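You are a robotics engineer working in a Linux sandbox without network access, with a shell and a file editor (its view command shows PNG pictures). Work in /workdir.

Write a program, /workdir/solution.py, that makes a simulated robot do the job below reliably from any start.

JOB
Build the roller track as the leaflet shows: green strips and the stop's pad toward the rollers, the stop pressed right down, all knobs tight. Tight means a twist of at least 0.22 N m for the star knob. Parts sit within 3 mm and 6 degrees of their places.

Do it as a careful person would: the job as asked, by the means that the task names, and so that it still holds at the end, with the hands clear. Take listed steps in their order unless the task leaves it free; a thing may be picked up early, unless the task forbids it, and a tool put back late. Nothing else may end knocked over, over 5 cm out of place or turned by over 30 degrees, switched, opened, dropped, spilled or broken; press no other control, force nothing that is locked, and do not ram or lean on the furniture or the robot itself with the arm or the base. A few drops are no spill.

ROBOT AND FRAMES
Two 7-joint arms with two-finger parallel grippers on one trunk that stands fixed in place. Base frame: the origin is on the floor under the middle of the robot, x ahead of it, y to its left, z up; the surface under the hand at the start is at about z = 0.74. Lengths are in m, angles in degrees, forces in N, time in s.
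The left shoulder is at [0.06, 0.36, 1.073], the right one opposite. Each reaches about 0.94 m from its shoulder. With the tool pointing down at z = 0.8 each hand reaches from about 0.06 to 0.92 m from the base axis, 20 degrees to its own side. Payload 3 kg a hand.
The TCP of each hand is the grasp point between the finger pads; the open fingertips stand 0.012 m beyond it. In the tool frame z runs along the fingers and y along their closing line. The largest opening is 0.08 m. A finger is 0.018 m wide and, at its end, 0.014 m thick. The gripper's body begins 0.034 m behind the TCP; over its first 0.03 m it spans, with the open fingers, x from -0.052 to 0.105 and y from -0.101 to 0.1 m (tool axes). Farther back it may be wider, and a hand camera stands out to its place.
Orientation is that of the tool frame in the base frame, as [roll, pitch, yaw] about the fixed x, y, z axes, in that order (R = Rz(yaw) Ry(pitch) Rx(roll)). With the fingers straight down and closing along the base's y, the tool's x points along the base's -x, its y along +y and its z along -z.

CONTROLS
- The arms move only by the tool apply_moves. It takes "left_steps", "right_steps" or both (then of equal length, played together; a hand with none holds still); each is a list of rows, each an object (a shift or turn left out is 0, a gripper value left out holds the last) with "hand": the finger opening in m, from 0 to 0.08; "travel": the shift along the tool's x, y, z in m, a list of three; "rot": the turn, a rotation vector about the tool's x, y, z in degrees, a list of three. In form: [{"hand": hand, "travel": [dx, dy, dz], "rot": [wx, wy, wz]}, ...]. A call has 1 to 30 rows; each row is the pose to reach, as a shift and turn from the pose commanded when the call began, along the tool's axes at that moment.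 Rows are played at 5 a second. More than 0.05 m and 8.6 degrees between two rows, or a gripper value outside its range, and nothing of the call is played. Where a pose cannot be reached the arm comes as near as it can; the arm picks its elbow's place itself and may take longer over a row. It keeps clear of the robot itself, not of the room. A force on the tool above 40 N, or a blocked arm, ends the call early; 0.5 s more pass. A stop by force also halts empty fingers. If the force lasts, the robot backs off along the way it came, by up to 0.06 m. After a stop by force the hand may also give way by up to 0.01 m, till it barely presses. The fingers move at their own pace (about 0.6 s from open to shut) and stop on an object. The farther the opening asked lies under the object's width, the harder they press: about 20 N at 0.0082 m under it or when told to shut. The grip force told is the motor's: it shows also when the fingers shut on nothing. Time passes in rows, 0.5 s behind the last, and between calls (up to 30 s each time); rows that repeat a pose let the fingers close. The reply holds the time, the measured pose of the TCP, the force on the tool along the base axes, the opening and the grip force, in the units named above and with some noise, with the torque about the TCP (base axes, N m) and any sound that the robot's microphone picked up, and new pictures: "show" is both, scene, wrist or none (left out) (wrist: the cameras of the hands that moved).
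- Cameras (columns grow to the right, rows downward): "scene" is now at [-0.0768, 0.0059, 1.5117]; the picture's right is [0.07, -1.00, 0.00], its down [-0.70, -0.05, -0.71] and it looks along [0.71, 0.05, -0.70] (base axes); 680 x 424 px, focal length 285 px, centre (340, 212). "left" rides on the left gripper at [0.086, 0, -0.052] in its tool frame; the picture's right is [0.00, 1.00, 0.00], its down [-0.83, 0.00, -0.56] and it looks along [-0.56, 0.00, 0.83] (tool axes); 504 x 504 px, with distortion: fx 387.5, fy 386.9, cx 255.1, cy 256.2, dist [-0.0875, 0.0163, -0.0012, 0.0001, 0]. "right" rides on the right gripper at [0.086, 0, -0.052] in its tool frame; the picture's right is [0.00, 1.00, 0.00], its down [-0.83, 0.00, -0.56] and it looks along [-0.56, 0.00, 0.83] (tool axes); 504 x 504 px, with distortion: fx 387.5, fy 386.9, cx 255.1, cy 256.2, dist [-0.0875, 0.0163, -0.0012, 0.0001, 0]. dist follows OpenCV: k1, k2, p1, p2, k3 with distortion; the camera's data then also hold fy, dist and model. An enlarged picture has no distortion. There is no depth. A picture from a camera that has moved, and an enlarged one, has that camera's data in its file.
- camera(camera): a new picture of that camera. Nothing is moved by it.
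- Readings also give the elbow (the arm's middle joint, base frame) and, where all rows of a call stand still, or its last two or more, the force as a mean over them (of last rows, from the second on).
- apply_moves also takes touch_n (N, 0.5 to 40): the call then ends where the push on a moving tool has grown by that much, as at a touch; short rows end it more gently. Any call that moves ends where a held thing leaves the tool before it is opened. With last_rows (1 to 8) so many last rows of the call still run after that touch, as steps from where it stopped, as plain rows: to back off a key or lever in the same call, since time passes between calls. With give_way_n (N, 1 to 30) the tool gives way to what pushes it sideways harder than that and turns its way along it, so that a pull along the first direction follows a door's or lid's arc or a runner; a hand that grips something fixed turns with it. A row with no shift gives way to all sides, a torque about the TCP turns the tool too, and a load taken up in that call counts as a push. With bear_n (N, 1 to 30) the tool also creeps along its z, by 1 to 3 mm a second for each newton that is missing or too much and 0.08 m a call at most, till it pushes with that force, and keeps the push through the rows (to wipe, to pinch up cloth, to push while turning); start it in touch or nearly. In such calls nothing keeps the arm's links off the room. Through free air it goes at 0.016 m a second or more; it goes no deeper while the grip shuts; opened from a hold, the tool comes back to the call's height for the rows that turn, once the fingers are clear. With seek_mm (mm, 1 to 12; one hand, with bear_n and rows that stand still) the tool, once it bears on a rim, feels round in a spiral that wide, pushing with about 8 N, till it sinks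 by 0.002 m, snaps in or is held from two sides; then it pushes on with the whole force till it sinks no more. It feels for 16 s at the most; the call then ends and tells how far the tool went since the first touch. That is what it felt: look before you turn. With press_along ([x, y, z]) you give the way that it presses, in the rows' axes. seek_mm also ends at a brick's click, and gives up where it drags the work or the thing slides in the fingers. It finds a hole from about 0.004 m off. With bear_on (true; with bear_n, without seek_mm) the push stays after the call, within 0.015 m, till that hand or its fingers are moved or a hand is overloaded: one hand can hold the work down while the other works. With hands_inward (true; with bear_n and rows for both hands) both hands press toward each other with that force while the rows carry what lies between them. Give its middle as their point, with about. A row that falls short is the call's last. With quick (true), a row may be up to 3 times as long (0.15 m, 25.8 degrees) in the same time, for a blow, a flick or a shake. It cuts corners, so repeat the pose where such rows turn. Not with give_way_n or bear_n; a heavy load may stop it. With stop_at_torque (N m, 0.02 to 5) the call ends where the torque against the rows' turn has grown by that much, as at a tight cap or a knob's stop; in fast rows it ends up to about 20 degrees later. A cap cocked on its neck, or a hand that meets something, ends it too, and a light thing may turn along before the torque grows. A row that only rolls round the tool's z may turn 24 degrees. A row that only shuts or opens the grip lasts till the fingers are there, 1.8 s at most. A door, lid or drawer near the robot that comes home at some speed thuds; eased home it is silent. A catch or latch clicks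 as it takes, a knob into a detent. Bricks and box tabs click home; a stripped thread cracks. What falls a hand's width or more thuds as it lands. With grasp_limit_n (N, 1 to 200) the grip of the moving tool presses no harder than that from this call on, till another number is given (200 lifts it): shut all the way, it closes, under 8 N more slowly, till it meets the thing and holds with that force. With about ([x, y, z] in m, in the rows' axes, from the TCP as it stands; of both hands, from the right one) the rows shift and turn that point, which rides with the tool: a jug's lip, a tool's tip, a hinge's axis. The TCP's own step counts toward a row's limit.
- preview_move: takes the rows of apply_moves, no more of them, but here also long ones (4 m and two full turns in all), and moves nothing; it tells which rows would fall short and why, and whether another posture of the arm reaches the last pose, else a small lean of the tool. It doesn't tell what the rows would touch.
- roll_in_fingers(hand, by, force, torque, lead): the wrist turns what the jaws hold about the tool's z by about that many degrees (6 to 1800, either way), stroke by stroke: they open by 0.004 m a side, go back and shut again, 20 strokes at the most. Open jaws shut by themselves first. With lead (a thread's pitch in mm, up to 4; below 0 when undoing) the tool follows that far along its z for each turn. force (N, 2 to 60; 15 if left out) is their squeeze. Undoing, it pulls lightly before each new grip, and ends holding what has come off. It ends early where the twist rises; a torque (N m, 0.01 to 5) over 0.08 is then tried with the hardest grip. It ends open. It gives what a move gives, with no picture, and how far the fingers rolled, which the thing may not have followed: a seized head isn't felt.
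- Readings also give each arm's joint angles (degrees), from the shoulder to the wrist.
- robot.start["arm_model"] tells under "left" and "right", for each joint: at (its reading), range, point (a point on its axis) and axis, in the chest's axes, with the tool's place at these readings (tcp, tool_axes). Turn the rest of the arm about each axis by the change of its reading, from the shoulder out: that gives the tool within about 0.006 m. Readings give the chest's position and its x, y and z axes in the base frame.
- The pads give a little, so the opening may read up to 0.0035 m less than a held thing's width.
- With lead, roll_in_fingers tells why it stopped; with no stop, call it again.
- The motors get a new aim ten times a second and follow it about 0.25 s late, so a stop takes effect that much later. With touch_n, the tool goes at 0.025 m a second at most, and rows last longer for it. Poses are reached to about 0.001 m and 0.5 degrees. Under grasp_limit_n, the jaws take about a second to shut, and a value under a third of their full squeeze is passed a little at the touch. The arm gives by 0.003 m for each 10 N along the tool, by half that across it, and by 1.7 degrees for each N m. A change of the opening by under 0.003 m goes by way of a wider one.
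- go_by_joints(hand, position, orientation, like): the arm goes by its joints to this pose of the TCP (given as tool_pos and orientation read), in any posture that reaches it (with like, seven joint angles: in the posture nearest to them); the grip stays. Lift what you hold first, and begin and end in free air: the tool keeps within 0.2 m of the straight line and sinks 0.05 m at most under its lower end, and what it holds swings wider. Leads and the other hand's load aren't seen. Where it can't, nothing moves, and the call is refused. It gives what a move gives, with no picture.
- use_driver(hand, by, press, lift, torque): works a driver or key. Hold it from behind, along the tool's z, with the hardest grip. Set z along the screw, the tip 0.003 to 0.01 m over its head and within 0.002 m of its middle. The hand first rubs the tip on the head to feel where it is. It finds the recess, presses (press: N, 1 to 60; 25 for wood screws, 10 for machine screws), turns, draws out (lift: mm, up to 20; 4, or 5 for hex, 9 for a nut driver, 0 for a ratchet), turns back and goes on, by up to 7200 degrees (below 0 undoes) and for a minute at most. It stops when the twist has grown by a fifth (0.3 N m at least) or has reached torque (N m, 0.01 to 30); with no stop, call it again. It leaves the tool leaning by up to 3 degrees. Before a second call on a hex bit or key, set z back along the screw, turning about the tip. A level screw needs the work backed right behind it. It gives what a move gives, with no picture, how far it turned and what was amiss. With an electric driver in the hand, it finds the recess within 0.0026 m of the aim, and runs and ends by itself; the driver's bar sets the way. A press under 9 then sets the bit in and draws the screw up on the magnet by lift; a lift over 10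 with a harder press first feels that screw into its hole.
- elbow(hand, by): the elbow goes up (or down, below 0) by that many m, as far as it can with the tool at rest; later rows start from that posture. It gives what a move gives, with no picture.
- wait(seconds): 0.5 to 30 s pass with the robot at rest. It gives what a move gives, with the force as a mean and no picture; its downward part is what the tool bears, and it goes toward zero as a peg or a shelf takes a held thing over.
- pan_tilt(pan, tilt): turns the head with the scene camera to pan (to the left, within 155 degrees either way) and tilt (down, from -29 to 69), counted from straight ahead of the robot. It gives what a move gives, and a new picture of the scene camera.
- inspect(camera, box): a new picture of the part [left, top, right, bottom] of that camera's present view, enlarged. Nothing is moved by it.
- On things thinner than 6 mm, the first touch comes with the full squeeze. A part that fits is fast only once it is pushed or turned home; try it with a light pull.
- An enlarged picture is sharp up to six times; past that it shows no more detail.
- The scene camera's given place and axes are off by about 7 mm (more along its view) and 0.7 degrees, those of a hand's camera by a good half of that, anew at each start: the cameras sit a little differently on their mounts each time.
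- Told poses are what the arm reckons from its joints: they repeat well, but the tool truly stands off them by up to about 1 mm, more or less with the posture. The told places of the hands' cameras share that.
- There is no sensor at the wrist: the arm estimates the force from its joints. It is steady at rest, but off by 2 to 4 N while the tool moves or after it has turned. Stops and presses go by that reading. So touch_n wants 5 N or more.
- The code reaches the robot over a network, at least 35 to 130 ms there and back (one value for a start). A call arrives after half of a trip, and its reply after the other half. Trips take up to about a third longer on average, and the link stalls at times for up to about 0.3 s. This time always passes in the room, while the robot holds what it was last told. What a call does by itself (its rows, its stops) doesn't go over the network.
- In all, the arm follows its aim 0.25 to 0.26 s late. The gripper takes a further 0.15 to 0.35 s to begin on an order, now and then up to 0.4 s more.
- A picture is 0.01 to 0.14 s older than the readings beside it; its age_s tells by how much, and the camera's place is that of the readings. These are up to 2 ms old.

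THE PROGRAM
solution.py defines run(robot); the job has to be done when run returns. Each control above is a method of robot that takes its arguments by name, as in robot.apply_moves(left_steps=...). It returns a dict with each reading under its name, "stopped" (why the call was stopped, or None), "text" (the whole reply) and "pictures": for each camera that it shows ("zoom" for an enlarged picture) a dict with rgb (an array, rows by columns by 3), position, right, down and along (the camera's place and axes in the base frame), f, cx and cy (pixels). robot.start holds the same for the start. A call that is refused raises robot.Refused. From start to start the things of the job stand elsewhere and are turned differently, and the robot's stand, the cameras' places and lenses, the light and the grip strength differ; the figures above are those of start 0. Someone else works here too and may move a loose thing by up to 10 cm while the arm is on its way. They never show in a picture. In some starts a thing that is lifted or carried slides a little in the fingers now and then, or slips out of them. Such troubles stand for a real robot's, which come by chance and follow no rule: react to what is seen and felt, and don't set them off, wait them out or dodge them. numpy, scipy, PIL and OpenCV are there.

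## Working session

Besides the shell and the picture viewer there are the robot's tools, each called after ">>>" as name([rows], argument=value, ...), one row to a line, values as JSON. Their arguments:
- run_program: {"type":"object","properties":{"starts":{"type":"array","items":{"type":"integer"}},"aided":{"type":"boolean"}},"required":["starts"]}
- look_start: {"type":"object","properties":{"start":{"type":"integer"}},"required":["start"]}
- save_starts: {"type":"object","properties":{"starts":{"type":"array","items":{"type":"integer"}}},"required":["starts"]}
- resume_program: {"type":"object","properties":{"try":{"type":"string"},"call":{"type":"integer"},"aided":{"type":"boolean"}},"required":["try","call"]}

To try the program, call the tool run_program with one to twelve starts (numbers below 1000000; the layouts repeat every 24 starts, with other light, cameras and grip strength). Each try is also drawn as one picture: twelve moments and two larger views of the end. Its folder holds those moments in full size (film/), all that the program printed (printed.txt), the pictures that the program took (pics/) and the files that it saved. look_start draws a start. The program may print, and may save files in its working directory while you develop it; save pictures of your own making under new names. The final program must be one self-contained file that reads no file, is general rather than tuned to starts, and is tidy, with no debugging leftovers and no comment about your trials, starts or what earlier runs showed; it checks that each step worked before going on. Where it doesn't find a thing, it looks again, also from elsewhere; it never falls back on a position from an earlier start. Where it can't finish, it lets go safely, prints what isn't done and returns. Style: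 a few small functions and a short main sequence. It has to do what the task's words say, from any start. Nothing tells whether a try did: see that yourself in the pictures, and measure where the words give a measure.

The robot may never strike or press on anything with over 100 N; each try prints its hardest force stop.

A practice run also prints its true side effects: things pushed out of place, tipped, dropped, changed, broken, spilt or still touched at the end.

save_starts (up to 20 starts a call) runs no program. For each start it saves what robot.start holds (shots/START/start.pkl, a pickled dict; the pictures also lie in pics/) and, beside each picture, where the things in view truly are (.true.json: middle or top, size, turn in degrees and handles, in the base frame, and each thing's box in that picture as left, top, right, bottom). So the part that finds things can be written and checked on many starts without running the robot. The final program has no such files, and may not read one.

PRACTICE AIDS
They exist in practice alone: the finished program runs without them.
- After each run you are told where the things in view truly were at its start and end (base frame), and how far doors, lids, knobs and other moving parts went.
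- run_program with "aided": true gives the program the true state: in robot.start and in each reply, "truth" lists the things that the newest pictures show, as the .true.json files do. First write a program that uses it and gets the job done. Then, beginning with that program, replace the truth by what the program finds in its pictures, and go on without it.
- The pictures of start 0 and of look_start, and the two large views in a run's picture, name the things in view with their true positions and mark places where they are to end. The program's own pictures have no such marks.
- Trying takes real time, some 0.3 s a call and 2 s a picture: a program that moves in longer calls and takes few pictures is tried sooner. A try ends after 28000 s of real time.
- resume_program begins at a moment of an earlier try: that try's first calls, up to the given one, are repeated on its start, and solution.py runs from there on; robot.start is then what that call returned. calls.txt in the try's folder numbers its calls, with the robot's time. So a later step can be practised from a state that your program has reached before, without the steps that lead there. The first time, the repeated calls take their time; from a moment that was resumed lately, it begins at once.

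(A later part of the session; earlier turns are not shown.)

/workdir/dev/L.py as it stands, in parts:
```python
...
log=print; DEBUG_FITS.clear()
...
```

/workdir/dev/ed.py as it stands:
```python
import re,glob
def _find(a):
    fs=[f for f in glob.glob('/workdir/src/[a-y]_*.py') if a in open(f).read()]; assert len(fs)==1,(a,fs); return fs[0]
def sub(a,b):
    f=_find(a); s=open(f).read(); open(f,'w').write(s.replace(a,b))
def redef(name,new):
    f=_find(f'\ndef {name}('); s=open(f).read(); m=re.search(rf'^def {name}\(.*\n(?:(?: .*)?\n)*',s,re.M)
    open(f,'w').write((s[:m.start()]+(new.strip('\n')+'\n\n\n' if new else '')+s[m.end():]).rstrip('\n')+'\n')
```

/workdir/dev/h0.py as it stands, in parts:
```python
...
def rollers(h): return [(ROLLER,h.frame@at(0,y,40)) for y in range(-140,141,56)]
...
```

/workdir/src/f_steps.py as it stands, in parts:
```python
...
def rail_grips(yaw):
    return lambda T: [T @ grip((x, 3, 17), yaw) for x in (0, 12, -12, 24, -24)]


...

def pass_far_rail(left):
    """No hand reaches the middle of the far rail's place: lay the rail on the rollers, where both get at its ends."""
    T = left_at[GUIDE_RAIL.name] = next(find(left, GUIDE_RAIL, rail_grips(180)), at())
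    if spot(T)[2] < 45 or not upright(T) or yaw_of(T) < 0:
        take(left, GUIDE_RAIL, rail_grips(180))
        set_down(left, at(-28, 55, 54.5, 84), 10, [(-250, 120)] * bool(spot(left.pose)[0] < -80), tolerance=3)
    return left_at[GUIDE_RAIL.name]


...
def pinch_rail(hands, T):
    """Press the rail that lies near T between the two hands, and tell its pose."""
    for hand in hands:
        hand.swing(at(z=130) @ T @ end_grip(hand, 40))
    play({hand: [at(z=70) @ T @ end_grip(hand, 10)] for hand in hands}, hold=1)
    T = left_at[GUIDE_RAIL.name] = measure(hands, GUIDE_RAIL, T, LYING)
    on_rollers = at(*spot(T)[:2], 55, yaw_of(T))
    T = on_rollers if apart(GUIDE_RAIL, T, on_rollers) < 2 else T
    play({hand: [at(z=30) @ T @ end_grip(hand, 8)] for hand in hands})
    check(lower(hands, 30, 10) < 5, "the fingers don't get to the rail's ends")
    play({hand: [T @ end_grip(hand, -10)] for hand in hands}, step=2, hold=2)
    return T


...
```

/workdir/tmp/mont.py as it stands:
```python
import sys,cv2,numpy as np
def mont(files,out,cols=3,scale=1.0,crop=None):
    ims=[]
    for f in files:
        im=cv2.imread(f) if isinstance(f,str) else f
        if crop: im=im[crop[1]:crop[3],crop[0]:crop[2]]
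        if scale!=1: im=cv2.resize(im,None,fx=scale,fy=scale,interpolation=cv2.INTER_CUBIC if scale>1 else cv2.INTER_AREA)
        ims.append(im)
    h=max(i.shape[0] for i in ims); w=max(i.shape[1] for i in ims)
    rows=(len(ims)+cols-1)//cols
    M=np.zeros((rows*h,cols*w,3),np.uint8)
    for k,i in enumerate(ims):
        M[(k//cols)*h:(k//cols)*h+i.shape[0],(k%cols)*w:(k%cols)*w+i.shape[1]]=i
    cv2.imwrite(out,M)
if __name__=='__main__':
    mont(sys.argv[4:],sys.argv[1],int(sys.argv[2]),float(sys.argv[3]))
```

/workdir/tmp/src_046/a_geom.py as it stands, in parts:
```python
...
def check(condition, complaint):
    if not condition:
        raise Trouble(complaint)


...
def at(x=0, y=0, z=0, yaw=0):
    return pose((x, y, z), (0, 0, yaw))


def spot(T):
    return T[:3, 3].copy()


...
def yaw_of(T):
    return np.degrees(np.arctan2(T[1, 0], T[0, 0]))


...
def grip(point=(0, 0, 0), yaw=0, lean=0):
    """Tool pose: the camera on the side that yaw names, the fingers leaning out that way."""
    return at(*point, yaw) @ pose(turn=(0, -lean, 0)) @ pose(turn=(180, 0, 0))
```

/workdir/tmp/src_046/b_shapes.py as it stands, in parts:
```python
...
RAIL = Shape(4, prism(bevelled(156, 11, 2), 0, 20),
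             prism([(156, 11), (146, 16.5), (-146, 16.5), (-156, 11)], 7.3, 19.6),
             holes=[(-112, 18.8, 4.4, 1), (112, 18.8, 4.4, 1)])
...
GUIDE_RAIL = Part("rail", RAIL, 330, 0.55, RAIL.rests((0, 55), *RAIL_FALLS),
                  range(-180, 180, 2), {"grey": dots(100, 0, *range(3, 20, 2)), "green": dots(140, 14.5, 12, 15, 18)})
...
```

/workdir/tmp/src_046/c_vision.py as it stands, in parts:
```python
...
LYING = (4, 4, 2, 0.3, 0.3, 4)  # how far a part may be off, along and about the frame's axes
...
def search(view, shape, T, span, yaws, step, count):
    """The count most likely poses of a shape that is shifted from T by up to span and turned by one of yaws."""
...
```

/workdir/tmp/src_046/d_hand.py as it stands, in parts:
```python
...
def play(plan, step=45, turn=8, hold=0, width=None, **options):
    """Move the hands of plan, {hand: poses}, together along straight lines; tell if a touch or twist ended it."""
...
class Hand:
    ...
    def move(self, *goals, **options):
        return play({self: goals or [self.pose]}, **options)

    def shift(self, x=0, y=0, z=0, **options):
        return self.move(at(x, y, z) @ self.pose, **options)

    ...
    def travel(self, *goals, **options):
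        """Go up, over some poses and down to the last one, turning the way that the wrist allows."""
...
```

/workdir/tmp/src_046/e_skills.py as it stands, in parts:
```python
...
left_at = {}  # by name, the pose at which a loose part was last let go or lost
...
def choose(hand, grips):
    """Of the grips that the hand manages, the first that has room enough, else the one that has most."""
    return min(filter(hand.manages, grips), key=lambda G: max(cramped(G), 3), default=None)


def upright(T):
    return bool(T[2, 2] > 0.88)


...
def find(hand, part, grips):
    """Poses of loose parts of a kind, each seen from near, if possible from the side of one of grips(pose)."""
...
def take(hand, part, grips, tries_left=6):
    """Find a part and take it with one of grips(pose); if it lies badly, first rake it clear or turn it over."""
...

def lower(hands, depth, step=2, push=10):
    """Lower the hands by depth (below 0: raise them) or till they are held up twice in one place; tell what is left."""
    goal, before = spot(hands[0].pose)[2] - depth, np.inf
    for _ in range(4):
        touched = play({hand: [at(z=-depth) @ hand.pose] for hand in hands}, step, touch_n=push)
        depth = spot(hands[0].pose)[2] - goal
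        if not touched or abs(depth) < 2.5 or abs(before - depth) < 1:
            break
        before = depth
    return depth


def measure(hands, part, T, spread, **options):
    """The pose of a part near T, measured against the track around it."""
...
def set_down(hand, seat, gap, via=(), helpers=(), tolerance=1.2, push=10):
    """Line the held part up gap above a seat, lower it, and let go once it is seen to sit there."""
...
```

```bash
cd /workdir; dev/lb 046_start128 208 316 | cut -c1-150
```

```text
 #208 l 387.9 [-28.5 55 80.6] -95.4 0.3 F [-1.3 1.8 2.7] w 27.4 26.3
  m 0209_l RAIL n2 d [-0.2 0 0.1] [0.1 -0.1 0] at [-27.3 55.2 64.6] [0.2 -0.1 84.5] q 0.94 F[0.5 -0.3 -0.1]0.72
 #210 l 390.4 [-28.7 54.7 70.9] -95.4 0.2 F [0.7 0.9 1.6] w 27.4 25.6
  m 0211_l RAIL n2 d [0.1 0 -0.2] [0.1 0.1 0] at [-27.4 54.9 54.7] [0.2 -0.3 84.5] q 0.94 F[0.2 -0.4 0.1]0.64
 #212 l 392.4 [-28.6 54.7 69.1] -95.4 0.2 F [0 0.2 0.5] w 37.4 0.1
 #213 l 394 [-29.3 55.2 129.8] -95.4 0.2 F [0.2 1.7 1.3] w 37.4 0.1
 #214 l 395.6 [-29.1 55.4 199.7] -95.4 0.1 F [1.9 1.5 0.7] w 79.7 0.1
 #215 l 403.1 [-22.2 215.8 214.8] -5.5 31.7 F [0.1 0 -5.3] w 79.7 0.1
 #216 r 405.3 [-53.1 -104.5 212.3] -5.4 32 F [-0.4 0.5 -0.9] w 80.1 0.1
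 #217 l 406.6 [-26 185.8 155.3] -5.9 31.7 F [-0.2 0 -4.6] w 79.7 0.1
 #217 r 406.6 [-50.5 -73.8 154] -5.9 32.5 F [0 -0.3 -0.6] w 80.1 0.1
  m 0218_l RAIL n68 d [0.6 -0.4 1.1] [-0.3 -0.1 0] at [-26.8 54.5 55.9] [-0.1 -0.2 84.5] q 0.28 F[0.5 -0.1 -0.1]0.65 F[-0.3 0.1 -0.3]0.65
 #220 l 412.5 [-24.7 183.8 114.1] -5.7 32 F [-0.2 1 -6.3] w 79.7 0.2
 #220 r 412.5 [-49.7 -73.3 114.7] -5.6 31.9 F [-1.3 0.5 0] w 80.1 0
 #221 l 414.1 [-24.6 184 98.1] -5.7 32 F [-0.5 0.1 0.5] w 79.7 0.1 TOUCH
 #221 r 414.1 [-49.9 -73.1 103.2] -5.6 31.7 F [0.4 0.8 1.7] w 80.1 0.1 TOUCH
 #222 l 415.3 [-24.9 184.3 92.7] -5.7 32 F [0.1 0.6 0.5] w 79.7 0 TOUCH
 #222 r 415.3 [-50.3 -74 103] -5.6 31.6 F [-0.1 -1.1 0.8] w 80.1 0 TOUCH
 #223 l 416.6 [-25.1 184.4 87.5] -5.7 32 F [0.4 0.5 -0.8] w 79.7 0.1 TOUCH
 #223 r 416.6 [-49.7 -73 102.7] -5.5 31.7 F [-0.9 -0.2 0.5] w 80.1 0.1 TOUCH
 #224 l 417.4 [-25.1 184 84.5] -5.7 32 F [-1 -1.1 1.8] w 79.7 0.1
 #224 r 417.4 [-49.2 -73.1 102.7] -5.4 31.4 F [-1.3 -1.3 7.1] w 79.7 0
 #225 l 421.8 [-26.4 165.6 84.1] -5.2 32 F [-0.2 -0.4 0] w 79.7 0.1
 #225 r 421.8 [-46.4 -56.3 101.3] -5 31.9 F [-5 -8.1 28.1] w 79.6 0.1
 #226 l 429.2 [34.4 130.7 117] -1.7 32 F [-1.4 0.3 -1] w 79.7 0.1
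 #226 r 429.2 [26.3 -91.3 112.4] -2.2 32.5 F [-2.4 0 0.8] w 80.1 0
 #227 l 432.4 [68.1 109.5 117] 0.1 32.2 F [0 -1.5 1.4] w 79.7 0
 #227 r 432.4 [68.7 -110.9 110.6] -0.1 32.2 F [-2.9 -0.6 1.6] w 80.1 0.1
TROUBLE 229 the rail isn't seen where it should be
  m 0228_l RAIL n80 d [-1.7 -2.2 9.9] [0.3 0.6 -1] at [77.3 -2.2 97.9] [0.8 0.3 89] q 0.12 F[0 -0.4 0.3]0.76 F[-0.1 0.4 0.4]0.54
 #230 l 444.3 [-17.7 161.4 120.1] -4.8 31.9 F [0.6 -1.4 0.8] w 79.7 0
 #230 r 444.3 [-35.7 -61.2 134.3] -4.5 31.9 F [0.1 -1.1 1.1] w 80.1 0
 #231 l 447.4 [-25.9 166.1 87.1] -5.3 31.9 F [0 -1.1 0.2] w 79.7 0
 #231 r 447.4 [-46 -56 103.7] -5 31.9 F [-0.8 0.5 2.9] w 80.1 0.1
 #232 l 451.2 [-46.2 184.1 137.1] -5.3 31.9 F [0.1 -1.2 1.1] w 79.7 0.2
 #232 r 451.2 [-66 -73.9 153.9] -5 31.9 F [-0.6 -1 0.6] w 80.1 0
 #233 l 452.2 [-46.2 184.1 137.1] -5.3 31.9 F [0.6 -1.1 0.9] w 79.7 0.1
 #234 l 453.6 [-42.7 198.4 195.4] -5.3 31.9 F [1 -1 0.8] w 79.7 0
 #235 r 454.7 [-66 -74 153.8] -5 31.9 F [0 -1 0.4] w 80.1 0
 #236 r 456.3 [-66 -86.2 212.3] -5 31.9 F [-0.4 -0.2 -0.6] w 80.1 0.2
 #237 l 459.2 [-200 399.9 260.1] 90.1 0 F [0.1 0.1 1.3] w 79.7 0
 #238 r 462 [-199.5 -399.3 260] -90.1 0 F [-0.5 -0.7 0.2] w 80.1 0
 #239 l 468.4 [-29.1 60.5 308.2] -95.8 25.5 F [-1.6 -2 7.4] w 79.7 0.1
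 seen 0240_l rail [-36.3 10.6 54.6]89:0.94
 #241 l 478.7 [-53.8 11 161.9] 178.7 0.2 F [0.1 0.7 4.9] w 79.7 0.1
 way up 0242_l up+1:0.96 up-1:0.46 kept
 #243 l 479.7 [-53.3 11.7 199.9] 178.8 0.2 F [0.4 0.3 2.5] w 79.7 0.1
 #244 l 485.2 [-43.1 171.6 213.6] -1.2 32.1 F [0 0.8 0.7] w 79.7 0.1
 #245 r 488.5 [-51.2 -150.4 213.7] -1.4 31.9 F [-0.7 0.1 1.2] w 80.1 0.1
 #246 l 489.7 [-43.3 142 153.6] -1.4 31.7 F [-0.6 -0.6 0.5] w 79.7 0.1
 #246 r 489.7 [-50.5 -119.8 153.8] -1.4 31.9 F [-0.6 -1 0.6] w 80.1 0
  m 0247_l RAIL n2 d [-0.2 -0.2 0.6] [0 0 0] at [-36.4 10.3 55.2] [0 0 88.5] q 0.90 F[0.2 -0.3 -0.2]0.65 F[0 0 0.1]0.66
 #249 l 492.6 [-43.8 138.9 114.6] -1.9 31.7 F [-0.2 -0.5 0] w 79.7 0.1
 #249 r 492.6 [-49.5 -117.7 115.9] -1.4 31.9 F [0.1 -0.8 1.1] w 80.1 0.2
 #250 l 494.5 [-43.9 139.5 89.4] -1.9 31.7 F [0.4 -0.2 -0.1] w 79.7 0 TOUCH
 #250 r 494.5 [-49.6 -116.5 94.8] -1.3 31.9 F [-1.8 2.3 2] w 79.7 0 TOUCH
 #251 l 495.4 [-43.3 139.5 85] -1.9 31.7 F [-0.8 0.5 -0.2] w 79.7 0
 #251 r 495.4 [-49 -116.8 94.3] -1.2 32 F [-0.1 2.1 8.5] w 79.1 0.1
 #252 l 498.4 [-42.9 130 84.4] -1 31.7 F [0.2 13.3 -0.3] w 80.1 0.8
 #252 r 498.4 [-49.5 -108.8 86.8] -2.1 31.5 F [-6.8 -10.9 11.5] w 80.1 0.5
 #253 l 505 [35.1 121.5 117.2] -0.2 31.6 F [0.3 12.2 -1.8] w 80.1 1.1
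 #253 r 505 [33.6 -117.2 110] -1.2 31.2 F [0.6 -12.7 -2.3] w 80.1 0
 #254 l 507.7 [69.1 119.4 121.4] 0.3 31.9 F [-0.5 17.3 4] w 80.1 1.3
 #254 r 507.7 [69.8 -119.8 114.1] -1 31.9 F [-3.9 -13.9 3.9] w 80.1 0.5
  m 0255_l RAIL n16 d [1.7 0 -4.6] [-1.1 2 -0.8] at [80.7 0 83.4] [0.7 2.4 89.2] q 0.49 F[0.1 -0.4 0]0.81 F[0 0.3 0.1]0.51
 #257 l 510.7 [67.1 119.3 121.2] 0.2 32 F [2.5 15 3.2] w 80.1 1.3
 #257 r 510.7 [69.5 -120 113.6] -0.8 32.1 F [-5.8 -15.4 7.9] w 80.1 0.3
  m 0258_l RAIL n14 d [0.4 -0.3 -0.8] [0 1.1 0.5] at [79 -0.4 82.5] [1.4 3.1 89.6] q 0.50 F[0.1 -0.4 -0.2]0.86 F[-0.1 0.2 0.3]0.53
 #260 l 513.9 [66.7 119.3 121.8] 0.1 32.1 F [1.4 14.7 6.5] w 80.1 1
 #260 r 513.9 [70.8 -119.6 113.6] -0.9 32.4 F [-7 -18.1 11.6] w 80.1 0.1
  m 0261_l RAIL n12 d [-0.2 -0.7 -3.4] [-0.3 0.9 0.4] at [78.1 -1.2 79.9] [1.8 4.2 89.8] q 0.54 F[0.2 -0.3 -0.3]0.86 F[0 0.1 0.5]0.53
 #263 l 516.9 [65.5 120.9 119] 0.3 31.8 F [0.7 14.8 1.2] w 80.1 1.1
 #263 r 516.9 [71.9 -118.4 110.9] -0.9 32.3 F [-3.3 -16.5 9.7] w 80.1 0
  m 0264_l RAIL n64 d [2.8 0.1 0.7] [0.6 -1.3 -0.8] at [80 0.6 77.7] [1.5 2.9 89.2] q 0.30 F[0.2 -0.4 -0.1]0.81 F[0 0.5 0.2]0.49
 #266 l 522.4 [63.2 120.8 118.8] 0.4 31.7 F [0.4 15.4 -1.6] w 80.1 0.8
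 #266 r 522.4 [72.1 -118.2 111.1] -0.8 32.1 F [-1.6 -15.1 7.4] w 80.1 0.2
  m 0267_l RAIL n60 d [0.5 0.9 -2.8] [0.3 -1.3 -0.1] at [78.1 1.3 75.1] [0.8 1.9 89.2] q 0.32 F[0.2 -0.4 -0.3]0.76 F[0.1 0.1 0.3]0.51
 #269 l 528 [62.7 119.6 121.2] 0.5 31.7 F [-0.7 16.3 -2.5] w 80.1 1.1
 #269 r 528 [74.1 -119.7 111.9] -0.9 32 F [-2 -15.7 2.9] w 80.1 0.2
  m 0270_l RAIL n66 d [5.2 -0.4 4.6] [1.3 -2.4 0.2] at [82.9 -0.3 82.1] [-0.1 -1 89.5] q 0.29 F[0.2 -0.4 -0.2]0.79 F[-0.2 0.2 0.2]0.50
 #272 l 533.8 [58.8 119.3 119.7] 0.5 31.9 F [0.1 14.7 -1.6] w 80.1 1
 #272 r 533.8 [71.3 -119.7 110.7] -0.7 32 F [1.9 -16.6 -0.7] w 80.1 0.2
 #273 l 535.8 [58 119.5 115.5] 0.5 31.9 F [-1.4 15.5 3.2] w 80.1 1
 #273 r 535.8 [71.6 -119.3 110.8] -0.5 31.9 F [-3.1 -15.8 10.5] w 80.1 0.3
  m 0274_l RAIL n54 d [-0.1 -0.3 0.2] [-0.6 -1.1 -0.1] at [78.4 -0.6 76.5] [-1.5 -1.6 89.4] q 0.34 F[0 -0.5 -0.3]0.75 F[-0.1 0.3 0]0.49
 #276 l 540.5 [59 119.7 113.2] 0.5 31.9 F [2.2 -0.2 -0.9] w 79.7 0 TOUCH
 #276 r 540.5 [71.9 -119.4 108.7] -0.4 32.1 F [-0.2 0.1 -0.1] w 80.1 0 TOUCH
 #277 l 542.9 [59.1 119.4 99] 0.5 32 F [-2.2 1.8 1.3] w 79.7 0
 #277 r 542.9 [72.2 -119.4 94.5] -0.4 32.2 F [-2.3 1.5 1.3] w 80.1 0.1
 #278 l 547.5 [38.9 137.1 149.2] 0.5 32 F [0.3 0.8 0] w 79.7 0.1
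 #278 r 547.5 [51.9 -137.5 144.1] -0.4 32.3 F [-2.8 1.1 2] w 80.1 0
TROUBLE 280 the rail isn't seen where it should be
  m 0279_l RAIL n80 d [4.6 7.9 -2.1] [0.3 0 0.1] at [83.6 7.9 47.9] [0.2 -0.3 90.1] q 0.30 F[0.3 -0.5 0.1]0.67 F[0 0.3 0.5]0.68
 #281 l 554.9 [38.9 137.1 149.1] 0.5 32 F [0.8 1 -0.1] w 79.7 0
 #282 l 556.3 [40.6 150.9 207.9] 0.5 32 F [-0.7 -0.3 0.9] w 79.7 0.1
 #283 r 557.3 [51.9 -137.5 144.2] -0.4 32.3 F [-1.5 1.3 1.1] w 80.1 0
 #284 r 558.7 [54.6 -152.5 202.7] -0.4 32.2 F [-2.4 1.2 1.1] w 80.1 0.1
 #285 l 561.7 [-200.1 400 260.3] 90.1 0.2 F [0.7 0.3 2.1] w 79.7 0
 #286 r 564.2 [-200 -400.7 260.7] -90.2 0.1 F [-1.7 0.3 0.1] w 80.1 0.1
 #287 l 570.7 [-39.4 15.7 307.7] -91.4 25.5 F [1 -0.2 6.4] w 79.7 0
 seen 0288_l rail
 #289 l 584.2 [-96.9 48.5 312.7] 90.1 25 F [0.1 0.7 0.9] w 79.7 0
 seen 0290_l rail [-239 -213.2 0.7]-90:0.86 [-223.6 -212 46.9]-83:0.53 up[0.3 -0.1 0.9]
 #291 l 617.3 [-253.2 -128.6 282.9] 96.1 25.2 F [-3.1 -0.2 1] w 79.7 0.1 {'left hand out of reach, approached as far as the arm can': 'row 12 (row 12:
TROUBLE 291 a pose is out of reach
 #292 l 618.5 [-253.3 -128.6 282.8] 96.1 25.2 F [-1.4 -0.3 0.4] w 79.7 0.1
 #293 l 619.9 [-253.7 -128.2 335.1] 96.1 25 F [-0.7 0.2 1] w 79.7 0.1 {'left hand out of reach, approached as far as the arm can': 'row 4 (row 4: the 
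 #294 r 621 [-200 -400.1 259.9] -90.1 0.1 F [-2.6 -0.9 1.3] w 80.1 0
 #295 r 622.6 [-200.4 -400.3 320.5] -90 0.1 F [-1.8 0.7 0.7] w 80.1 0
 #296 l 626.1 [-199.7 400.2 260.2] 90.1 0.2 F [-0.5 0.1 2.5] w 79.7 0
 #297 r 627.1 [-200.2 -400.3 260.4] -90 0.1 F [-1.8 0.8 1.4] w 80.1 0.1
 #298 l 628.9 [-89.6 349.9 331.8] 90.1 24.9 F [-2 -0.1 1.5] w 79.7 0
 seen 0299_l rail
 #300 l 634 [-169.1 263.4 332.1] 160.2 25.2 F [1 -0.4 4.6] w 79.7 0
 seen 0301_l rail
 #302 l 641 [9.8 1.6 331.6] 9.7 25.1 F [-0.7 0.9 -0.5] w 79.7 0
 seen 0303_l rail [59.9 -3 54.9]89:0.84
 #304 l 673 [-30.1 -3 291.7] 0.4 44.8 F [0.3 0.9 0.6] w 79.7 0.1
 seen 0305_l rail [60.2 -2.8 54.5]89:0.91
 #306 l 685 [-30.9 30.7 156.4] 179.1 0 F [-0.7 0.5 5.9] w 79.7 0
 way up 0307_l up+1:0.83 up-1:0.37 kept
 #308 l 686.1 [-30.5 30.8 200.3] 179 0.1 F [1.1 0.4 4.9] w 79.7 0.1
 #309 l 691.4 [52.1 158 214.1] -0.8 31.9 F [-0.8 0.2 -0.1] w 79.7 0
 #310 r 694 [47.1 -163.6 213.7] -1 31.9 F [-3.8 0.3 -0.6] w 80.1 0
 #311 l 695.2 [51.7 127.7 153.8] -1.2 32 F [-0.3 -1.1 -0.2] w 79.7 0
 #311 r 695.2 [46.9 -133.1 153.4] -1.1 32 F [-2.2 0.6 0.4] w 80.1 0.1
  m 0312_l RAIL n2 d [0.3 0.2 0.3] [0 0 0] at [60.5 -2.6 54.8] [0 0 89] q 0.89 F[0.2 -0.6 -0.2]0.77 F[0 0.1 0.3]0.73
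 #314 l 697.5 [51.7 126.6 115.1] -1.3 31.5 F [-0.6 1.1 -0.2] w 79.7 0 stopped in row 1 (right hand): the force on the tool passed its limit at 40 N (t
 #314 r 697.5 [46.8 -131.7 116.8] -1.1 31.4 F [-2.9 1 2.4] w 79.7 0 stopped in row 1 (right hand): the force on the tool passed its limit at 40 N (the
TROUBLE 314 stopped in row 1 (right hand): the force on the tool passed its limit at 40 N (the readings are from after the stop); the c
 #315 l 698.5 [51.5 126.7 115.3] -1.3 31.5 F [-0.6 0.4 -0.1] w 79.7 0.1
 #316 l 699.9 [54 141.6 173.8] -1.3 31.5 F [-1.4 -0.2 0.4] w 79.7 0
```

```bash
cd /workdir; dev/lb 046_start126 203 216 | cut -c1-150; echo; dev/lb 046_start131 190 204 | cut -c1-150
```

```text
 seen 0203_l rail [-215.3 143.5 -0.3]-82:0.96
 #204 l 365.5 [-196.8 145.2 106.7] 8.3 0.1 F [1.1 0.5 0.8] w 79.9 0
 way up 0205_l up+1:0.88 up-1:0.71 kept
 #206 l 369.8 [-211.9 143.8 61.8] 98.2 0.4 F [1 0.7 -1] w 44 0.1
 #207 l 372.2 [-212 143.8 17.1] 98.2 0.4 F [0.1 -1.3 0.4] w 44 0.1
TROUBLE 208 the rail isn't seen where it should be
  grasp 0208_l RAIL n80 d [8 3.1 1.8] [0 0.4 0.2] at [-207.2 146.6 1.5] [-0.3 0.4 -81.5] q 0.03
 #209 l 375.7 [-212.2 143.8 17] 98.2 0.4 F [0.7 -0.7 0.1] w 48 0
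 #210 l 377.2 [-212 143.7 76.9] 98.2 0.4 F [-0.2 -1 -0.5] w 48 0
 #211 r 378.2 [-200 -400.1 259.9] -89.9 0.2 F [-0.4 -1.5 -0.2] w 80.1 0
 #212 r 379.7 [-200.1 -400.1 320] -89.9 0.2 F [-1 -0.8 -0.9] w 80.1 0
 #213 l 380.9 [-212.8 143.1 200.1] 98.2 0.5 F [-1 0.1 0] w 79.9 0.1
 #214 l 383.1 [-199.6 399.1 260.1] 90.1 0.2 F [-1.1 -0.8 -1] w 79.9 0
 #215 r 384.1 [-200.4 -400.5 259.9] -89.9 0.3 F [-3 -0.3 -1.9] w 80.1 0.1
 #216 l 385.8 [-89.5 348 331.4] 90.1 24.7 F [-1.1 0.3 -0.4] w 79.9 0.1

 seen 0190_l rail [-266.5 180.8 -0.3]-90:1.00
 #191 l 340.1 [-248.7 180.6 107.8] -0.1 0 F [-1.1 -0.5 -0.1] w 80 0
 way up 0192_l up+1:0.71 up-1:0.68 kept
 #193 l 344.7 [-264.1 181.1 61.4] 89.6 0.2 F [-0.6 -1 1] w 43.9 0.1
 #194 l 347.1 [-263.7 181.7 16.6] 89.6 0.2 F [0.7 2.4 -0.3] w 43.9 0.2
TROUBLE 195 the rail isn't seen where it should be
  grasp 0195_l RAIL n80 d [6.4 2.6 1.6] [0 0.4 0.2] at [-260.1 183.5 1.3] [-0.3 0.4 -90] q 0.03
 #196 l 350.4 [-263.8 181.7 16.7] 89.6 0.2 F [0.6 2.1 -0.4] w 47.9 0.1
 #197 l 352 [-264.1 181.6 76.6] 89.6 0.2 F [0.2 0.9 -1.5] w 47.9 0
 #198 r 353 [-200.2 -399.8 260.1] -90.1 0.2 F [0.1 -0.4 -0.2] w 79.6 0
 #199 r 354.4 [-200.2 -399.9 320.2] -90.1 0.2 F [-0.3 0.1 -0.9] w 79.6 0
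 #200 l 355.5 [-264.2 181 199.5] 89.6 0.1 F [0.8 0.9 -1.4] w 80 0
 #201 l 357.1 [-199.9 400.3 260] 89.8 0.2 F [0.9 0.6 -1.7] w 80 0
 #202 r 358.1 [-199.7 -400 260.4] -90.1 0.2 F [0.8 1.1 -0.3] w 79.6 0
 #203 l 359.8 [-89.4 349.9 332] 90 25 F [-1.3 1.1 -0.9] w 80 0.1
 seen 0204_l rail [-196.5 130.7 0.3]-90:0.78
```

```bash
cd /workdir; dev/lbQ 046_start121 660 690 | cut -c1-190; echo; dev/lbQ 046_start122 705 728 | cut -c1-190
```

```text
  see_knob 0660_l KNOB n2 d [0.7 0.3 -1.2] [0 0.1 2.1] at [-78.3 112.3 71.7] [0.1 0.1 119.4] q 0.77
 #661 l 1336.1 [-77.5 114.1 89.3] 98.9 0.2 F [5.8 1.5 2.4] M [0.00 -0.15 -0.04] w 32.6 36 q [19 49 0 81 -0 50 -62]
 #662 l 1338.9 [-79.2 111.8 89] 144.8 0.3 F [0.7 -0.8 1.5] M [0.14 0.08 -0.11] w 46.4 0.1 q [25 49 -7 82 8 50 -20]
 #663 l 1339.8 [-79.3 112.2 88.9] 144.5 0.2 F [-0.3 1 0.9] M [-0.17 -0.05 -0.11] w 46.4 0 q [25 49 -8 81 7 50 -20]
  see_knob 0664_l KNOB n2 d [0.9 0.6 -0.3] [0 0.2 0.5] at [-78.1 112.6 71.4] [0.1 0.1 73.9] q 0.59
 #665 l 1344.9 [-76.2 112.7 88.9] -5 0.5 F [8.5 -1.8 1.6] M [0.39 -0.39 -0.21] w 33.3 36.2 q [4 51 20 81 -20 52 -156]
 #666 l 1350.5 [-79.5 112.2 89.2] 144.9 1 F [0 -0.2 -0.4] M [0.12 -0.04 -0.01] w 46.1 0.1 q [23 49 -5 81 6 52 -19]
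 #667 l 1351.3 [-78.2 112.3 89.4] 144.7 0.2 F [0.5 -0.1 0.5] M [0.15 0.01 0.01] w 46.1 0 q [24 49 -7 82 7 50 -20]
  see_knob 0668_l KNOB n2 d [0.7 0.3 -0.4] [0 0.1 1.7] at [-78.3 112.3 71.1] [-0.1 0.1 -74.4] q 0.79
 #669 l 1356.4 [-76.6 112.9 89.1] -5.1 0.4 F [4.2 1.4 1.7] M [-0.20 -0.36 -0.16] w 33 35.6 q [4 51 20 80 -20 52 -156]
 #670 l 1361.7 [-78.4 111.7 89.4] 145.2 0.7 F [-1.4 0.1 -0.4] M [-0.17 -0.04 -0.04] w 46.1 0.1 q [23 49 -5 81 6 51 -19]
 #671 l 1362.5 [-78.8 112.5 88.6] 144.6 0.2 F [-1.6 0.4 1.2] M [-0.15 -0.12 0.02] w 46.1 0 q [23 49 -5 81 5 50 -19]
  see_knob 0672_l KNOB n2 d [0.7 0.2 -0.4] [0.1 0.1 -1] at [-78.3 112.2 70.6] [0.2 0 134.6] q 0.66
 #673 l 1367.6 [-79.9 113 88.7] -5.1 0.4 F [-0.7 0.7 0.8] M [0.24 -0.13 -0.22] w 32.6 36.2 q [4 50 20 82 -20 51 -156]
 #674 l 1372.4 [-79.1 112.9 88.8] 145 0.4 F [1.2 0.1 -1.1] M [0.03 -0.07 -0.10] w 46.4 0.2 q [24 49 -6 81 7 50 -20]
 #675 l 1373.1 [-79.3 111.6 88.7] 144.8 0.4 F [1.1 0.8 -0.7] M [-0.04 -0.05 0.02] w 46.4 0 q [24 49 -7 81 6 51 -19]
  see_knob 0676_l KNOB n2 d [0.9 0.3 -0.7] [0.1 0.2 21.7] at [-78.1 112.3 69.9] [0 0.2 6.3] q 0.75
 #677 l 1377 [-77.4 112.9 89.1] 71.4 0.3 F [1.3 -1.2 2] M [-0.15 -0.41 0.01] w 33 35.5 q [13 49 8 81 -8 50 -86] stopped in row 12 (left hand): the force on the tool passed its limit at 40 N 
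TROUBLE 677 stopped in row 12 (left hand): the force on the tool passed its limit at 40 N (the readings are from after the stop); the c
 #678 l 1378.3 [-77.4 112.8 89.1] 71.4 0.3 F [-1.5 -0.5 0.5] M [0.01 -0.10 -0.12] w 36.8 0 q [13 49 8 81 -8 50 -86]
 #679 l 1379.7 [-77.7 112.8 149.2] 71.4 0.3 F [-1.4 -0.4 1] M [-0.11 -0.08 -0.12] w 36.8 0.1 q [13 44 8 81 -7 56 -86]
 #680 l 1383.5 [-78.7 111.8 89.4] 144.9 0.1 F [0.3 -2.2 -1.1] M [0.15 0.06 -0.09] w 45.8 0 q [22 49 -4 82 4 50 -18]
 #681 l 1384.4 [-78.8 111.8 88.3] 144.8 0.1 F [0.6 -0.9 -0.8] M [-0.05 0.12 0.03] w 45.8 0 q [22 49 -4 82 4 50 -18]
  see_knob 0682_l KNOB n2 d [0.7 0.4 -3.7] [0 0.2 -6.4] at [-78.3 112.4 70.3] [0 0.2 -6.4] q 0.75
 #683 l 1390.8 [-79.3 113 88.9] -4.3 0.4 F [-2.8 2.3 3.6] M [0.01 -0.36 0.39] w 33 36.7 q [2 52 23 81 -22 53 -154]
 #684 l 1395.7 [-79.4 111.8 88.8] 144.3 0.6 F [0 1.3 0.1] M [-0.18 0.09 0.00] w 46.1 0.1 q [22 48 -4 82 5 49 -19]
 #685 l 1396.5 [-78.6 112.7 89.1] 144.8 0.2 F [0.5 0 -0.8] M [0.12 -0.02 0.03] w 46.1 0.1 q [22 49 -4 81 5 50 -19]
  see_knob 0686_l KNOB n14 d [0.8 0.5 -0.1] [0.2 0.1 28.7] at [-78.2 112.5 70.1] [0 0.3 -127.7] q 0.83
 #687 l 1404 [-77.6 113.8 89] 100 0.2 F [3.4 -0.2 3.2] M [0.00 -0.09 0.50] w 33.3 35.7 q [16 49 4 81 -4 50 -59]
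 #688 l 1406.3 [-79 112 89.2] 143.9 0.1 F [-1.1 0 0.8] M [-0.10 0.06 0.11] w 46.1 0.1 q [22 49 -4 82 4 50 -19]
 #689 l 1407.1 [-79 112.3 89.1] 144.8 0.1 F [-1.7 -0.6 0.4] M [-0.06 -0.05 0.01] w 46.1 0 q [22 49 -4 82 4 50 -18]
  see_knob 0690_l KNOB n2 d [0.7 0.3 -0.1] [0 0.1 -15.2] at [-78.3 112.3 70.1] [0.2 0 171.1] q 0.80

 #705 r 1407.2 [-89.6 -350.1 331.7] -89.8 24.7 F [1.5 -4.6 0.5] M [0.42 0.05 -0.09] w 80 0 q [36 30 -36 86 -8 72 -84]
 seen 0706_r knob [85.2 -411.1 -0.3]-89:0.89
 #707 r 1412.5 [47 -391 89.4] -29.6 35.1 F [1.5 -1.3 -1.1] M [-0.21 -0.16 0.03] w 80 0.1 q [13 58 -18 79 -17 16 -128]
 seen 0708_r knob [83 -410.4 -1.3]-88:0.88
 #709 r 1415.2 [82.8 -410.7 62.6] -28.2 35.3 F [1 -1.9 0.5] M [-0.01 -0.07 -0.04] w 46 0.1 q [7 68 -14 63 -16 20 -133]
 #710 r 1417.5 [83.2 -410 17.6] -28.2 35.3 F [-1.6 2 -0.3] M [-0.13 -0.01 0.04] w 46 0.1 q [6 75 -14 56 -16 20 -132]
  grasp 0711_r KNOB n2 d [-0.7 0.2 0.6] [0 0 0.1] at [82.3 -410.2 -0.8] [0 0 -88.2] q 0.59
 #712 r 1419 [83.2 -410 17.7] -28.2 35.3 F [-1.2 1.9 -0.3] M [-0.14 0.03 0.01] w 33.1 30.2 q [6 75 -14 56 -16 20 -132]
 #713 r 1424.4 [78.9 -111.8 122.8] 40 35.4 F [-1 0.5 -0.7] M [0.08 0.04 -0.19] w 32.7 29.5 q [-6 81 50 46 -42 35 -197]
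  m 0714_r KNOB n62 d [-0.4 0.1 -0.2] [-0.2 0 -0.3] at [77.9 -112.1 104.1] [0 0.1 -20.2] q 0.31 F[0.3 -1.1 0]0.68
 #715 r 1427.3 [79.9 -112.2 101.5] 40 35.3 F [-1.8 1 -1.7] M [0.10 -0.17 0.02] w 32.7 29.9 q [-4 84 49 42 -42 35 -199]
  m 0716_r KNOB n58 d [0.2 0.3 -0.2] [0.4 0 -0.2] at [79.2 -112.3 82.6] [0.4 0.3 -20.3] q 0.33 F[-0.1 -0.4 -0.4]0.62
 #717 r 1430.4 [79.7 -111 95.9] 39.7 35.5 F [4.6 2.9 0.7] M [0.16 0.29 -0.08] w 31.9 29.4 q [-4 85 50 41 -42 35 -200] stopped in row 5 (right hand): the force on the tool passed its limit at
TROUBLE 717 stopped in row 5 (right hand): the force on the tool passed its limit at 40 N (the readings are from after the stop); the c
 #718 r 1434.3 [83.7 -410 38.9] -27.5 35.5 F [1 -0.8 -1.6] M [0.17 0.07 -0.05] w 31.8 29.8 q [-7 72 8 56 -50 26 -118]
 #719 r 1436.1 [84.9 -410.5 20] -27.4 35.6 F [-0.8 -0.1 7.3] M [0.06 0.24 -0.12] w 31.8 30.2 q [-6 75 7 53 -49 26 -119]
 #720 r 1437.9 [84.9 -410.4 20] -27.4 35.6 F [0.3 0.1 1.9] M [0.11 0.15 -0.12] w 41.8 0 q [-6 75 7 53 -49 26 -119]
 #721 r 1439.4 [84.5 -409.8 76.1] -27.4 35.5 F [0.1 1.6 2.1] M [-0.14 0.05 0.01] w 41.8 0 q [-7 67 8 60 -49 27 -119]
 #722 r 1441.5 [45.7 -389.4 91] -28.3 35.3 F [0.3 -0.2 2.1] M [-0.02 0.12 -0.17] w 79.8 0.1 q [-5 56 5 76 -53 23 -110]
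 seen 0723_r knob [84 -411.6 -1.6]-130:0.86
 #724 r 1444 [84.2 -411.8 62] -10.3 35.1 F [0.5 0.1 2.1] M [-0.21 0.11 -0.16] w 46.8 0.1 q [-15 70 18 62 -49 20 -142]
 #725 r 1446.3 [83.6 -411.1 17.1] -10.3 35.1 F [0 0.6 0.5] M [-0.04 0.00 0.20] w 46.8 0 q [-14 76 17 56 -49 18 -142]
  grasp 0726_r KNOB n2 d [-0.6 0.4 0.3] [0 0 0.1] at [83.4 -411.2 -1.4] [0 0 -130.2] q 0.54
 #727 r 1447.8 [83.7 -411.1 17.2] -10.3 35.1 F [-0.1 0 0.7] M [0.04 0.02 0.27] w 33.1 29.8 q [-14 76 17 56 -49 18 -142]
 #728 r 1452.7 [79.9 -112.1 122.7] 40.1 35.1 F [-0.6 0.3 -0.7] M [-0.01 -0.05 0.25] w 33.1 29.7 q [-5 81 49 45 -42 35 -198]
```

```bash
cd /workdir; python3 - <<'E'
import glob,re
qs=[]
for f in sorted(glob.glob('runs/0[34][036]_*/log.txt')):
    for l in open(f):
        m=re.search(r'fit measure (\d+)_l RAIL.* at \[(\S+) (\S+) (\S+)\].* q (\S+) F.* F',l)
        if m and abs(float(m[4])-55)<4 and -60<float(m[2])<65: qs.append((float(m[5]),f[5:17],m[1],m[2],m[3]))
qs.sort(); print(len(qs)); print(qs[:8])
E
cd dev; export OMP_NUM_THREADS=1; python3 - <<'E'
from ed import *
redef('lower','''
def lower(hands, depth, step=2, push=10):
    """Lower the hands by depth (below 0: raise them) or till they are held up twice in one place; tell what is left."""
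    goals, before = {hand: spot(hand.pose)[2] - depth for hand in hands}, np.inf
    for _ in range(4):
        plan = {hand: [at(z=z - spot(hand.pose)[2]) @ hand.pose] for hand, z in goals.items()}
        touched = play(plan, step, touch_n=push)
        depth = max(spot(hand.pose)[2] - z for hand, z in goals.items())
        if not touched or abs(depth) < 2.5 or abs(before - depth) < 1:
            break
        before = depth
    return depth
''')
redef('pass_far_rail','''
def slide_rail(left, T, way):
    """With the shut fingers on its top, draw the rail that lies at T some way along the rollers."""
    G = choose(left, [T @ grip((25, 2, 55), -90, lean) for lean in (0, 15, 30, 45)])
    check(G is not None, "the rail lies out of reach")
    left.travel(G, width=0)
    lower([left], 26, push=6)
    left.move(at(z=-2) @ left.pose, at(0, way, -2) @ left.pose, step=4)
    left.shift(z=40)
    left_at[GUIDE_RAIL.name] = at(y=way) @ T


def pass_far_rail(left):
    """No hand reaches the middle of the far rail's place: lay the rail on the rollers, where both get at its ends."""
    T = left_at[GUIDE_RAIL.name] = next(find(left, GUIDE_RAIL, rail_grips(180)), at())
    _, y, z = spot(T)
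    if z < 45 or not upright(T) or yaw_of(T) < 0:
        take(left, GUIDE_RAIL, rail_grips(180))
        set_down(left, at(-28, 55, 54.5, 84), 10, [(-250, 120)] * bool(spot(left.pose)[0] < -80), tolerance=3)
    elif not 35 < y < 85:
        slide_rail(left, T, 55 - y)
    return left_at[GUIDE_RAIL.name]
''')
sub('measure(hands, GUIDE_RAIL, T, LYING)','measure(hands, GUIDE_RAIL, T, LYING, least=0.45)')
E
cat mock.py; cat resume.sh; cat L.py
```

```text
61
[(0.28, '046_start128', '0218', '-26.8', '54.5'), (0.7, '043_start117', '0236', '-27.8', '54.1'), (0.73, '036_start102', '0233', '-28.0', '51.7'), (0.73, '043_start116', '0217', '-28.2', '52.4'), (0.74, '036_start104', '0201', '-27.9', '56.6'), (0.75, '043_start117', '0262', '-30.1', '67.9'), (0.76, '043_start110', '0215', '-27.4', '57.5'), (0.77, '046_start129', '0210', '-27.2', '56.3')]
"""kinematic dry run with true vision: reach, wrist range and collisions"""
import L
from L import *
F0=at(827,12,740)
Hand.note=L._note; L.check=L._check; L.job=L._job
NAMES={'steel roller':(STEEL_ROLLER,90),'brake roller':(BRAKE_ROLLER,90),'end stop':(END_STOP,90),'guide rail':(GUIDE_RAIL,0),'star knob':(STAR_KNOB,0)}
BODY=Shape(12, solid((oblong(-30, 30, -101, 101), -70), (oblong(-20, 20, -100, 100), -38)),prism(oblong(-50, 104, -25, 25), -70, -41))
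import copy
FR=copy.deepcopy(TRACK)
class Robot:
    class Refused(Exception): pass
    def __init__(s,n,rng=None):
        s.T={'left':at(562,340,1030)@grip(yaw=180),'right':at(630,-284,1090)@grip(yaw=180)}; s.w={'left':80,'right':80}; s.held={}; s.notes={}; s.calls=s.rows=0; s.step=''
        s.parts=[[p,at(*(o[:2]-spot(F0)[:2]),0,o[3]+d)@p.rests[0]] for k,(p,d) in NAMES.items() for o in truth(n,k)]
    def reply(s):
        s.calls+=1; r={'stopped':None}
        for k,T in s.T.items(): r.update({k+'_tool_pos':spot(T)/1000,k+'_orientation':Rotation.from_matrix(T[:3,:3]).as_euler('xyz',degrees=True),k+'_width':s.w[k]/1000})
        return r
    def wait(s,seconds): return s.reply()
    def say(s,k,T): s.notes.setdefault((s.step,k),f'{vs(spot(T),0)}{yaw_of(T):.0f}')
    def put(s,k,T):
        s.T[k]=T; G=inv(F0)@T; h=H[k]; s.rows+=1
        ray=spot(T)-(60,360*h.sign,1073); a=np.arccos(unit(ray)@T[:3,2])-np.radians(23)
        if ray@ray+225**2-450*norm(ray)*np.cos(a)>716**2: s.say(k+' reach',G)
        if abs(h.twist(G))>160: s.say(k+' twist',G)
        if apply(G,BODY.points)[:,2].min()<1: s.say(k+' table',G)
        mine=s.held.get(k,(None,))[0]
        if mine is not None: mine[1]=G@s.held[k][1]
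        for name,sh,P in [('frame',FR,at())]+[(p.name,p.shape,P) for p,P in s.parts if mine is None or P is not mine[1]]:
            if norm(spot(P-G))>(330 if sh is FR or sh is RAIL else 200) or G[2,3]>200: continue
            if (BODY.depth(apply(inv(G)@P,sh.points))>0).any(): s.say(k+' body-'+name,G)
            if mine is not None and s.fast and (mine[0].shape.depth(apply(inv(at(z=1.5)@mine[1])@P,sh.points))>0).any(): s.say(k+' load-'+name,G)
    def go_by_joints(s,hand,position,orientation,like):
        s.fast=True; s.put(hand,pose(1000*np.array(position),Rotation.from_euler('xyz',orientation,degrees=True).as_rotvec(degrees=True))); return s.reply()
    def apply_moves(s,**o):
        s.fast='touch_n' not in o and 'stop_at_torque' not in o
        for k in s.T:
            T0=s.T[k]; last=at()
            for r in o.get(k+'_steps',[]):
                P=pose(1000*np.array(r['travel']),r['rot']); assert norm(spot(P-last))<50 and norm(turn_of(inv(last)@P))<8.6; last=P
                if 'hand' in r:
                    if r['hand']>0:
                        s.w[k]=1000*r['hand']
                        if k in s.held: s.settle(s.held.pop(k)[0])
                    elif k not in s.held and s.w[k]>0:
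                        G=inv(F0)@s.T[k]; near=[p for p in s.parts if (p[0].shape.depth(apply(inv(p[1])@G,[(0,0,z) for z in (0,5,9)]))>0).any()]
                        s.w[k]=np.ptp(apply(inv(G)@near[0][1],near[0][0].shape.points)[:,1]) if near else 0
                        if near: s.held[k]=near[0],inv(G)@near[0][1]
                s.put(k,T0@P)
        return s.reply()
    def settle(s,p):
        T=p[1]
        if T[2,2]<.999 and p[0].shape is not ROLLER:
            r=max(p[0].rests,key=lambda r:(-abs(r[2,2]-T[2,2]) if p[0] is STAR_KNOB else r[2,:3]@T[2,:3])-r[2,3]*1e-4+.25*(r[2,2]>.999)*(p[0] is GUIDE_RAIL)); m=apply(T,p[0].shape.middle)
            p[1]=min((at(*m[:2],(55 if p[0] is GUIDE_RAIL else 50)*(off_frame(m)<0),y)@r for y in range(360)),key=lambda N:norm(turn_of(N@inv(T))))
            print('   let go',[f'{vs(spot(inv(F0)@G),0)} roll {np.degrees(np.arcsin(G[2,1])):.0f} yaw {yaw_of(G):.0f} lean {lean_of(G):.0f}' for G in s.T.values() if G[2,3]<900],'up',vs(T[2,:3],2),f'bottom {p[0].shape.bottom(T):.0f}','->',vs(p[1][2,:3],2))
        else: p[1]=at(z=1.5*(s.step.split()[1] not in('tighten_knob',)))@T
class FakeView:
    def __init__(s,h): s.pose=h.pose@CAM; s.cover=[]
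    def sees(s,P):
        c=apply(inv(s.pose),P); return (abs(c[:,:2]/c[:,2:])<0.62).all(1).mean()>0.7
Hand.look=lambda h: FakeView(h)
def find_frame(h): h.pose=inv(F0)@h.frame@h.pose; h.frame=F0
def recognise(view,part,point,span,count,rests):
    out=[(T,.8) for p,T in sorted(R.parts,key=lambda p:norm(spot(p[1])-point)) if p.name==part.name and abs(apply(T,p.shape.middle)-point)[:2].max()<span+4 and view.sees(apply(T,p.shape.points)) and TRACK.depth(apply(T,[p.shape.middle]))[0]<1 and (len(rests)>1 or T[2,2]>.99)]
    return [(turned(T,wrap(yaw_of(T),180)-yaw_of(T)) if part.shape is ROLLER else T,q) for T,q in out]
def refit(views,part,T,spread,**k):
    p=min((p for p in R.parts if p[0].name==part.name),key=lambda p:norm(spot(p[1]-T)))
    name=R.step.split()[1]
    if name=='press_stop' or name=='fit_far_rail' and len(views)>1: p[1]=T
    if name=='tighten_knob': p[1]=at(*spot(T)[:2],70)
    return pose(spot(p[1]),turn_of(T)) if part.shape is ROLLER else p[1]
def attempt(hands,step,*a):
    H.update({h.side:h for h in hands}); R.n=getattr(R,'n',-1)+1; R.step=f'{R.n} {step.__name__}'
    if HOOK: HOOK[0](R)
    return L._attempt(hands,step,*a)
H={}; HOOK=[]; _lower=lower; L.lower=lambda h,d,*a,**k: d if d<-10 else _lower(h,d,*a,**k)
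L.which_way_up=lambda h,T,w=L._which:(w(h,T),T)[1]; L.find_frame,L.recognise,L.refit,L.attempt=find_frame,recognise,refit,attempt; L.fit=lambda *a:(at(),0)
def dry(n):
    global R
    R=Robot(n); built.clear(); TRACK.__dict__.update(copy.deepcopy(FR.__dict__)); left_at.clear(); barred.clear(); said=[]; L.print=lambda *a:said.append(' '.join(a)); L._run(R)
    print(n,R.calls,R.rows,said if len(said)>1 else '',*[f'\n    {a}: {b} {c}' for (a,b),c in R.notes.items()])
if __name__=='__main__':
    for n in map(int,sys.argv[1:]): dry(n)
#!/bin/bash
# resume.sh RUNDIR STEP [UNTIL] [extra files]  -> builds solution.py, prints the call to resume at
cd /workdir
python3 - "$1" "$2" "${3:-99}" <<'P'
import json,sys
s=[x for x in map(json.loads,open(f'runs/{sys.argv[1]}/states.txt')) if x['step']==int(sys.argv[2])][0]
open('tmp/resume.py','w').write(f'\nRESUME={s!r}\nUNTIL={sys.argv[3]}\n'); print('call',s['call'])
P
dev/build.sh tmp/resume.py "${@:4}"
import glob,json,sys,time
sys.path.insert(0,'/workdir/tmp')
from mont import mont
for _f in sorted(glob.glob('/workdir/src/[a-y]_*.py'))+['/workdir/src/z_debug.py']: exec(compile(open(_f).read(),_f,'exec'))
log=print; DEBUG_FITS.clear()
def load(f):
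    f=f.replace('.png','')
    d=json.load(open(f+'.json')); d['rgb']=cv2.imread(f+'.png')[:,:,::-1].copy(); return d
CAM=pose((86,0,-52),turn_of(np.c_[(0,1,0),(-.8269,0,-.5623),(-.5623,0,.8269)]))
def view(f,mount=np.eye(4),w=80,cover=(),frame=np.eye(4)):
    v=View(load(f),frame,np.eye(4),[]); v.tool=v.pose@inv(CAM); v.pose=v.pose@mount
    v.cover=[(FINGER,v.tool@at(yaw=y)@at(y=w/2)) for y in (0,180)]+list(cover); v.name=f
    return v
import re
def truth(s,name):
    th={}
    for f in glob.glob(f'/workdir/shots/{s%24}/pics/*.true.json'):
        for o in json.load(open(f))['things']:
            if o['name']==name: th[tuple(o['centre'])]=o
    return [np.r_[1000*np.array(o['centre']),o['yaw']] for o in th.values()]
def cal(run,side):
    for l in open(run+'/log.txt'):
        if l.startswith('CAL '+side):
            n=[float(x) for x in re.findall(r'-?\d+\.?\d*',l)]; return pose(n[:3],n[3:6]),pose(n[6:9],n[9:12])
def views_of(run):
    run=glob.glob(f'/workdir/runs/{run}*')[0] if '/' not in run else run
    rows=[json.loads(l) for l in open(run+'/views.txt')]
    pics=[f for f in sorted(glob.glob(run+'/pics/*.png'),key=lambda f:int(os.path.basename(f).split('_')[0])) if not os.path.basename(f).startswith('000') and ('left' in f or 'right' in f)]
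    out={}
    for name,F,M,P,w in rows:
        F,M,P=map(np.array,(F,M,P))
        for f in pics:
            d=json.load(open(f[:-4]+'.json'))
            if norm(1000*np.array(d['position'])-spot(F@P@CAM))<1.5 and os.path.basename(f).split('_')[1][0]==name[-1]:
                out[int(name[:4])]=(f,F,M,P,w,name); pics.remove(f); break
    return out
def V(tab,n):
    f,F,M,P,w,name=tab[n]; v=View(load(f),F,M,[(FINGER,P@at(yaw=y)@at(y=w/2)) for y in (0,180)]); v.tool=P; v.name=name; return v
def crop(v,items,centre,half,scale=5):
    im=overlay(v,items,scale); u=(v.project(np.array([centre],float))[0]*scale).astype(int); h=half*scale
    im=cv2.copyMakeBorder(im,h,h,h,h,0); return im[u[1]:u[1]+2*h,u[0]:u[0]+2*h]
def tune(make,p0,data,rounds=4,prior=0.6):
    """data: (view,T,spread); fits shape parameters and poses"""
    from scipy.optimize import least_squares
    p=np.array(p0,float); Ts=[T for _,T,_ in data]; X=np.zeros((len(data),6))
    for r in range(rounds):
        sh=make(*p); J=[]
        for d in np.eye(len(p))*0.00002:
            o=make(*(p+d)); assert len(o.points)==len(sh.points),d; J.append((o.points-sh.points)/0.00002)
        J=np.array(J); key={tuple(q):i for i,q in enumerate(sh.points)}
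        TT=lambda i,x: at(*spot(Ts[i]))@pose(x[:3],x[3:])@at(*-spot(Ts[i]))@Ts[i]
        M=[v.match(sh,TT(i,X[i]),(6,4,3,2.5,2,2)[r]) for i,(v,_,_) in enumerate(data)]; I=[[key[tuple(q)] for q in m[0]] for m in M]
        def res(y):
            dp=y[:len(p)]; x=y[len(p):].reshape(-1,6); P=sh.points+np.tensordot(dp,J,1)
            return np.concatenate([((v.project(apply(TT(i,x[i]),P[I[i]]))-M[i][1])*M[i][2]).sum(1) for i,(v,_,_) in enumerate(data)]+[.5*(p+dp-p0)/prior]+[np.tile(.3*x[i]/s,6) for i,(_,_,s) in enumerate(data)])
        y=least_squares(res,np.r_[0*p,X.ravel()],loss='soft_l1',f_scale=.5,max_nfev=12).x; p=p+y[:len(p)]; X=y[len(p):].reshape(-1,6)
        print(r,p,np.array([m[3] for m in M]))
    print(X); return p,[TT(i,X[i]) for i in range(len(data))]
```

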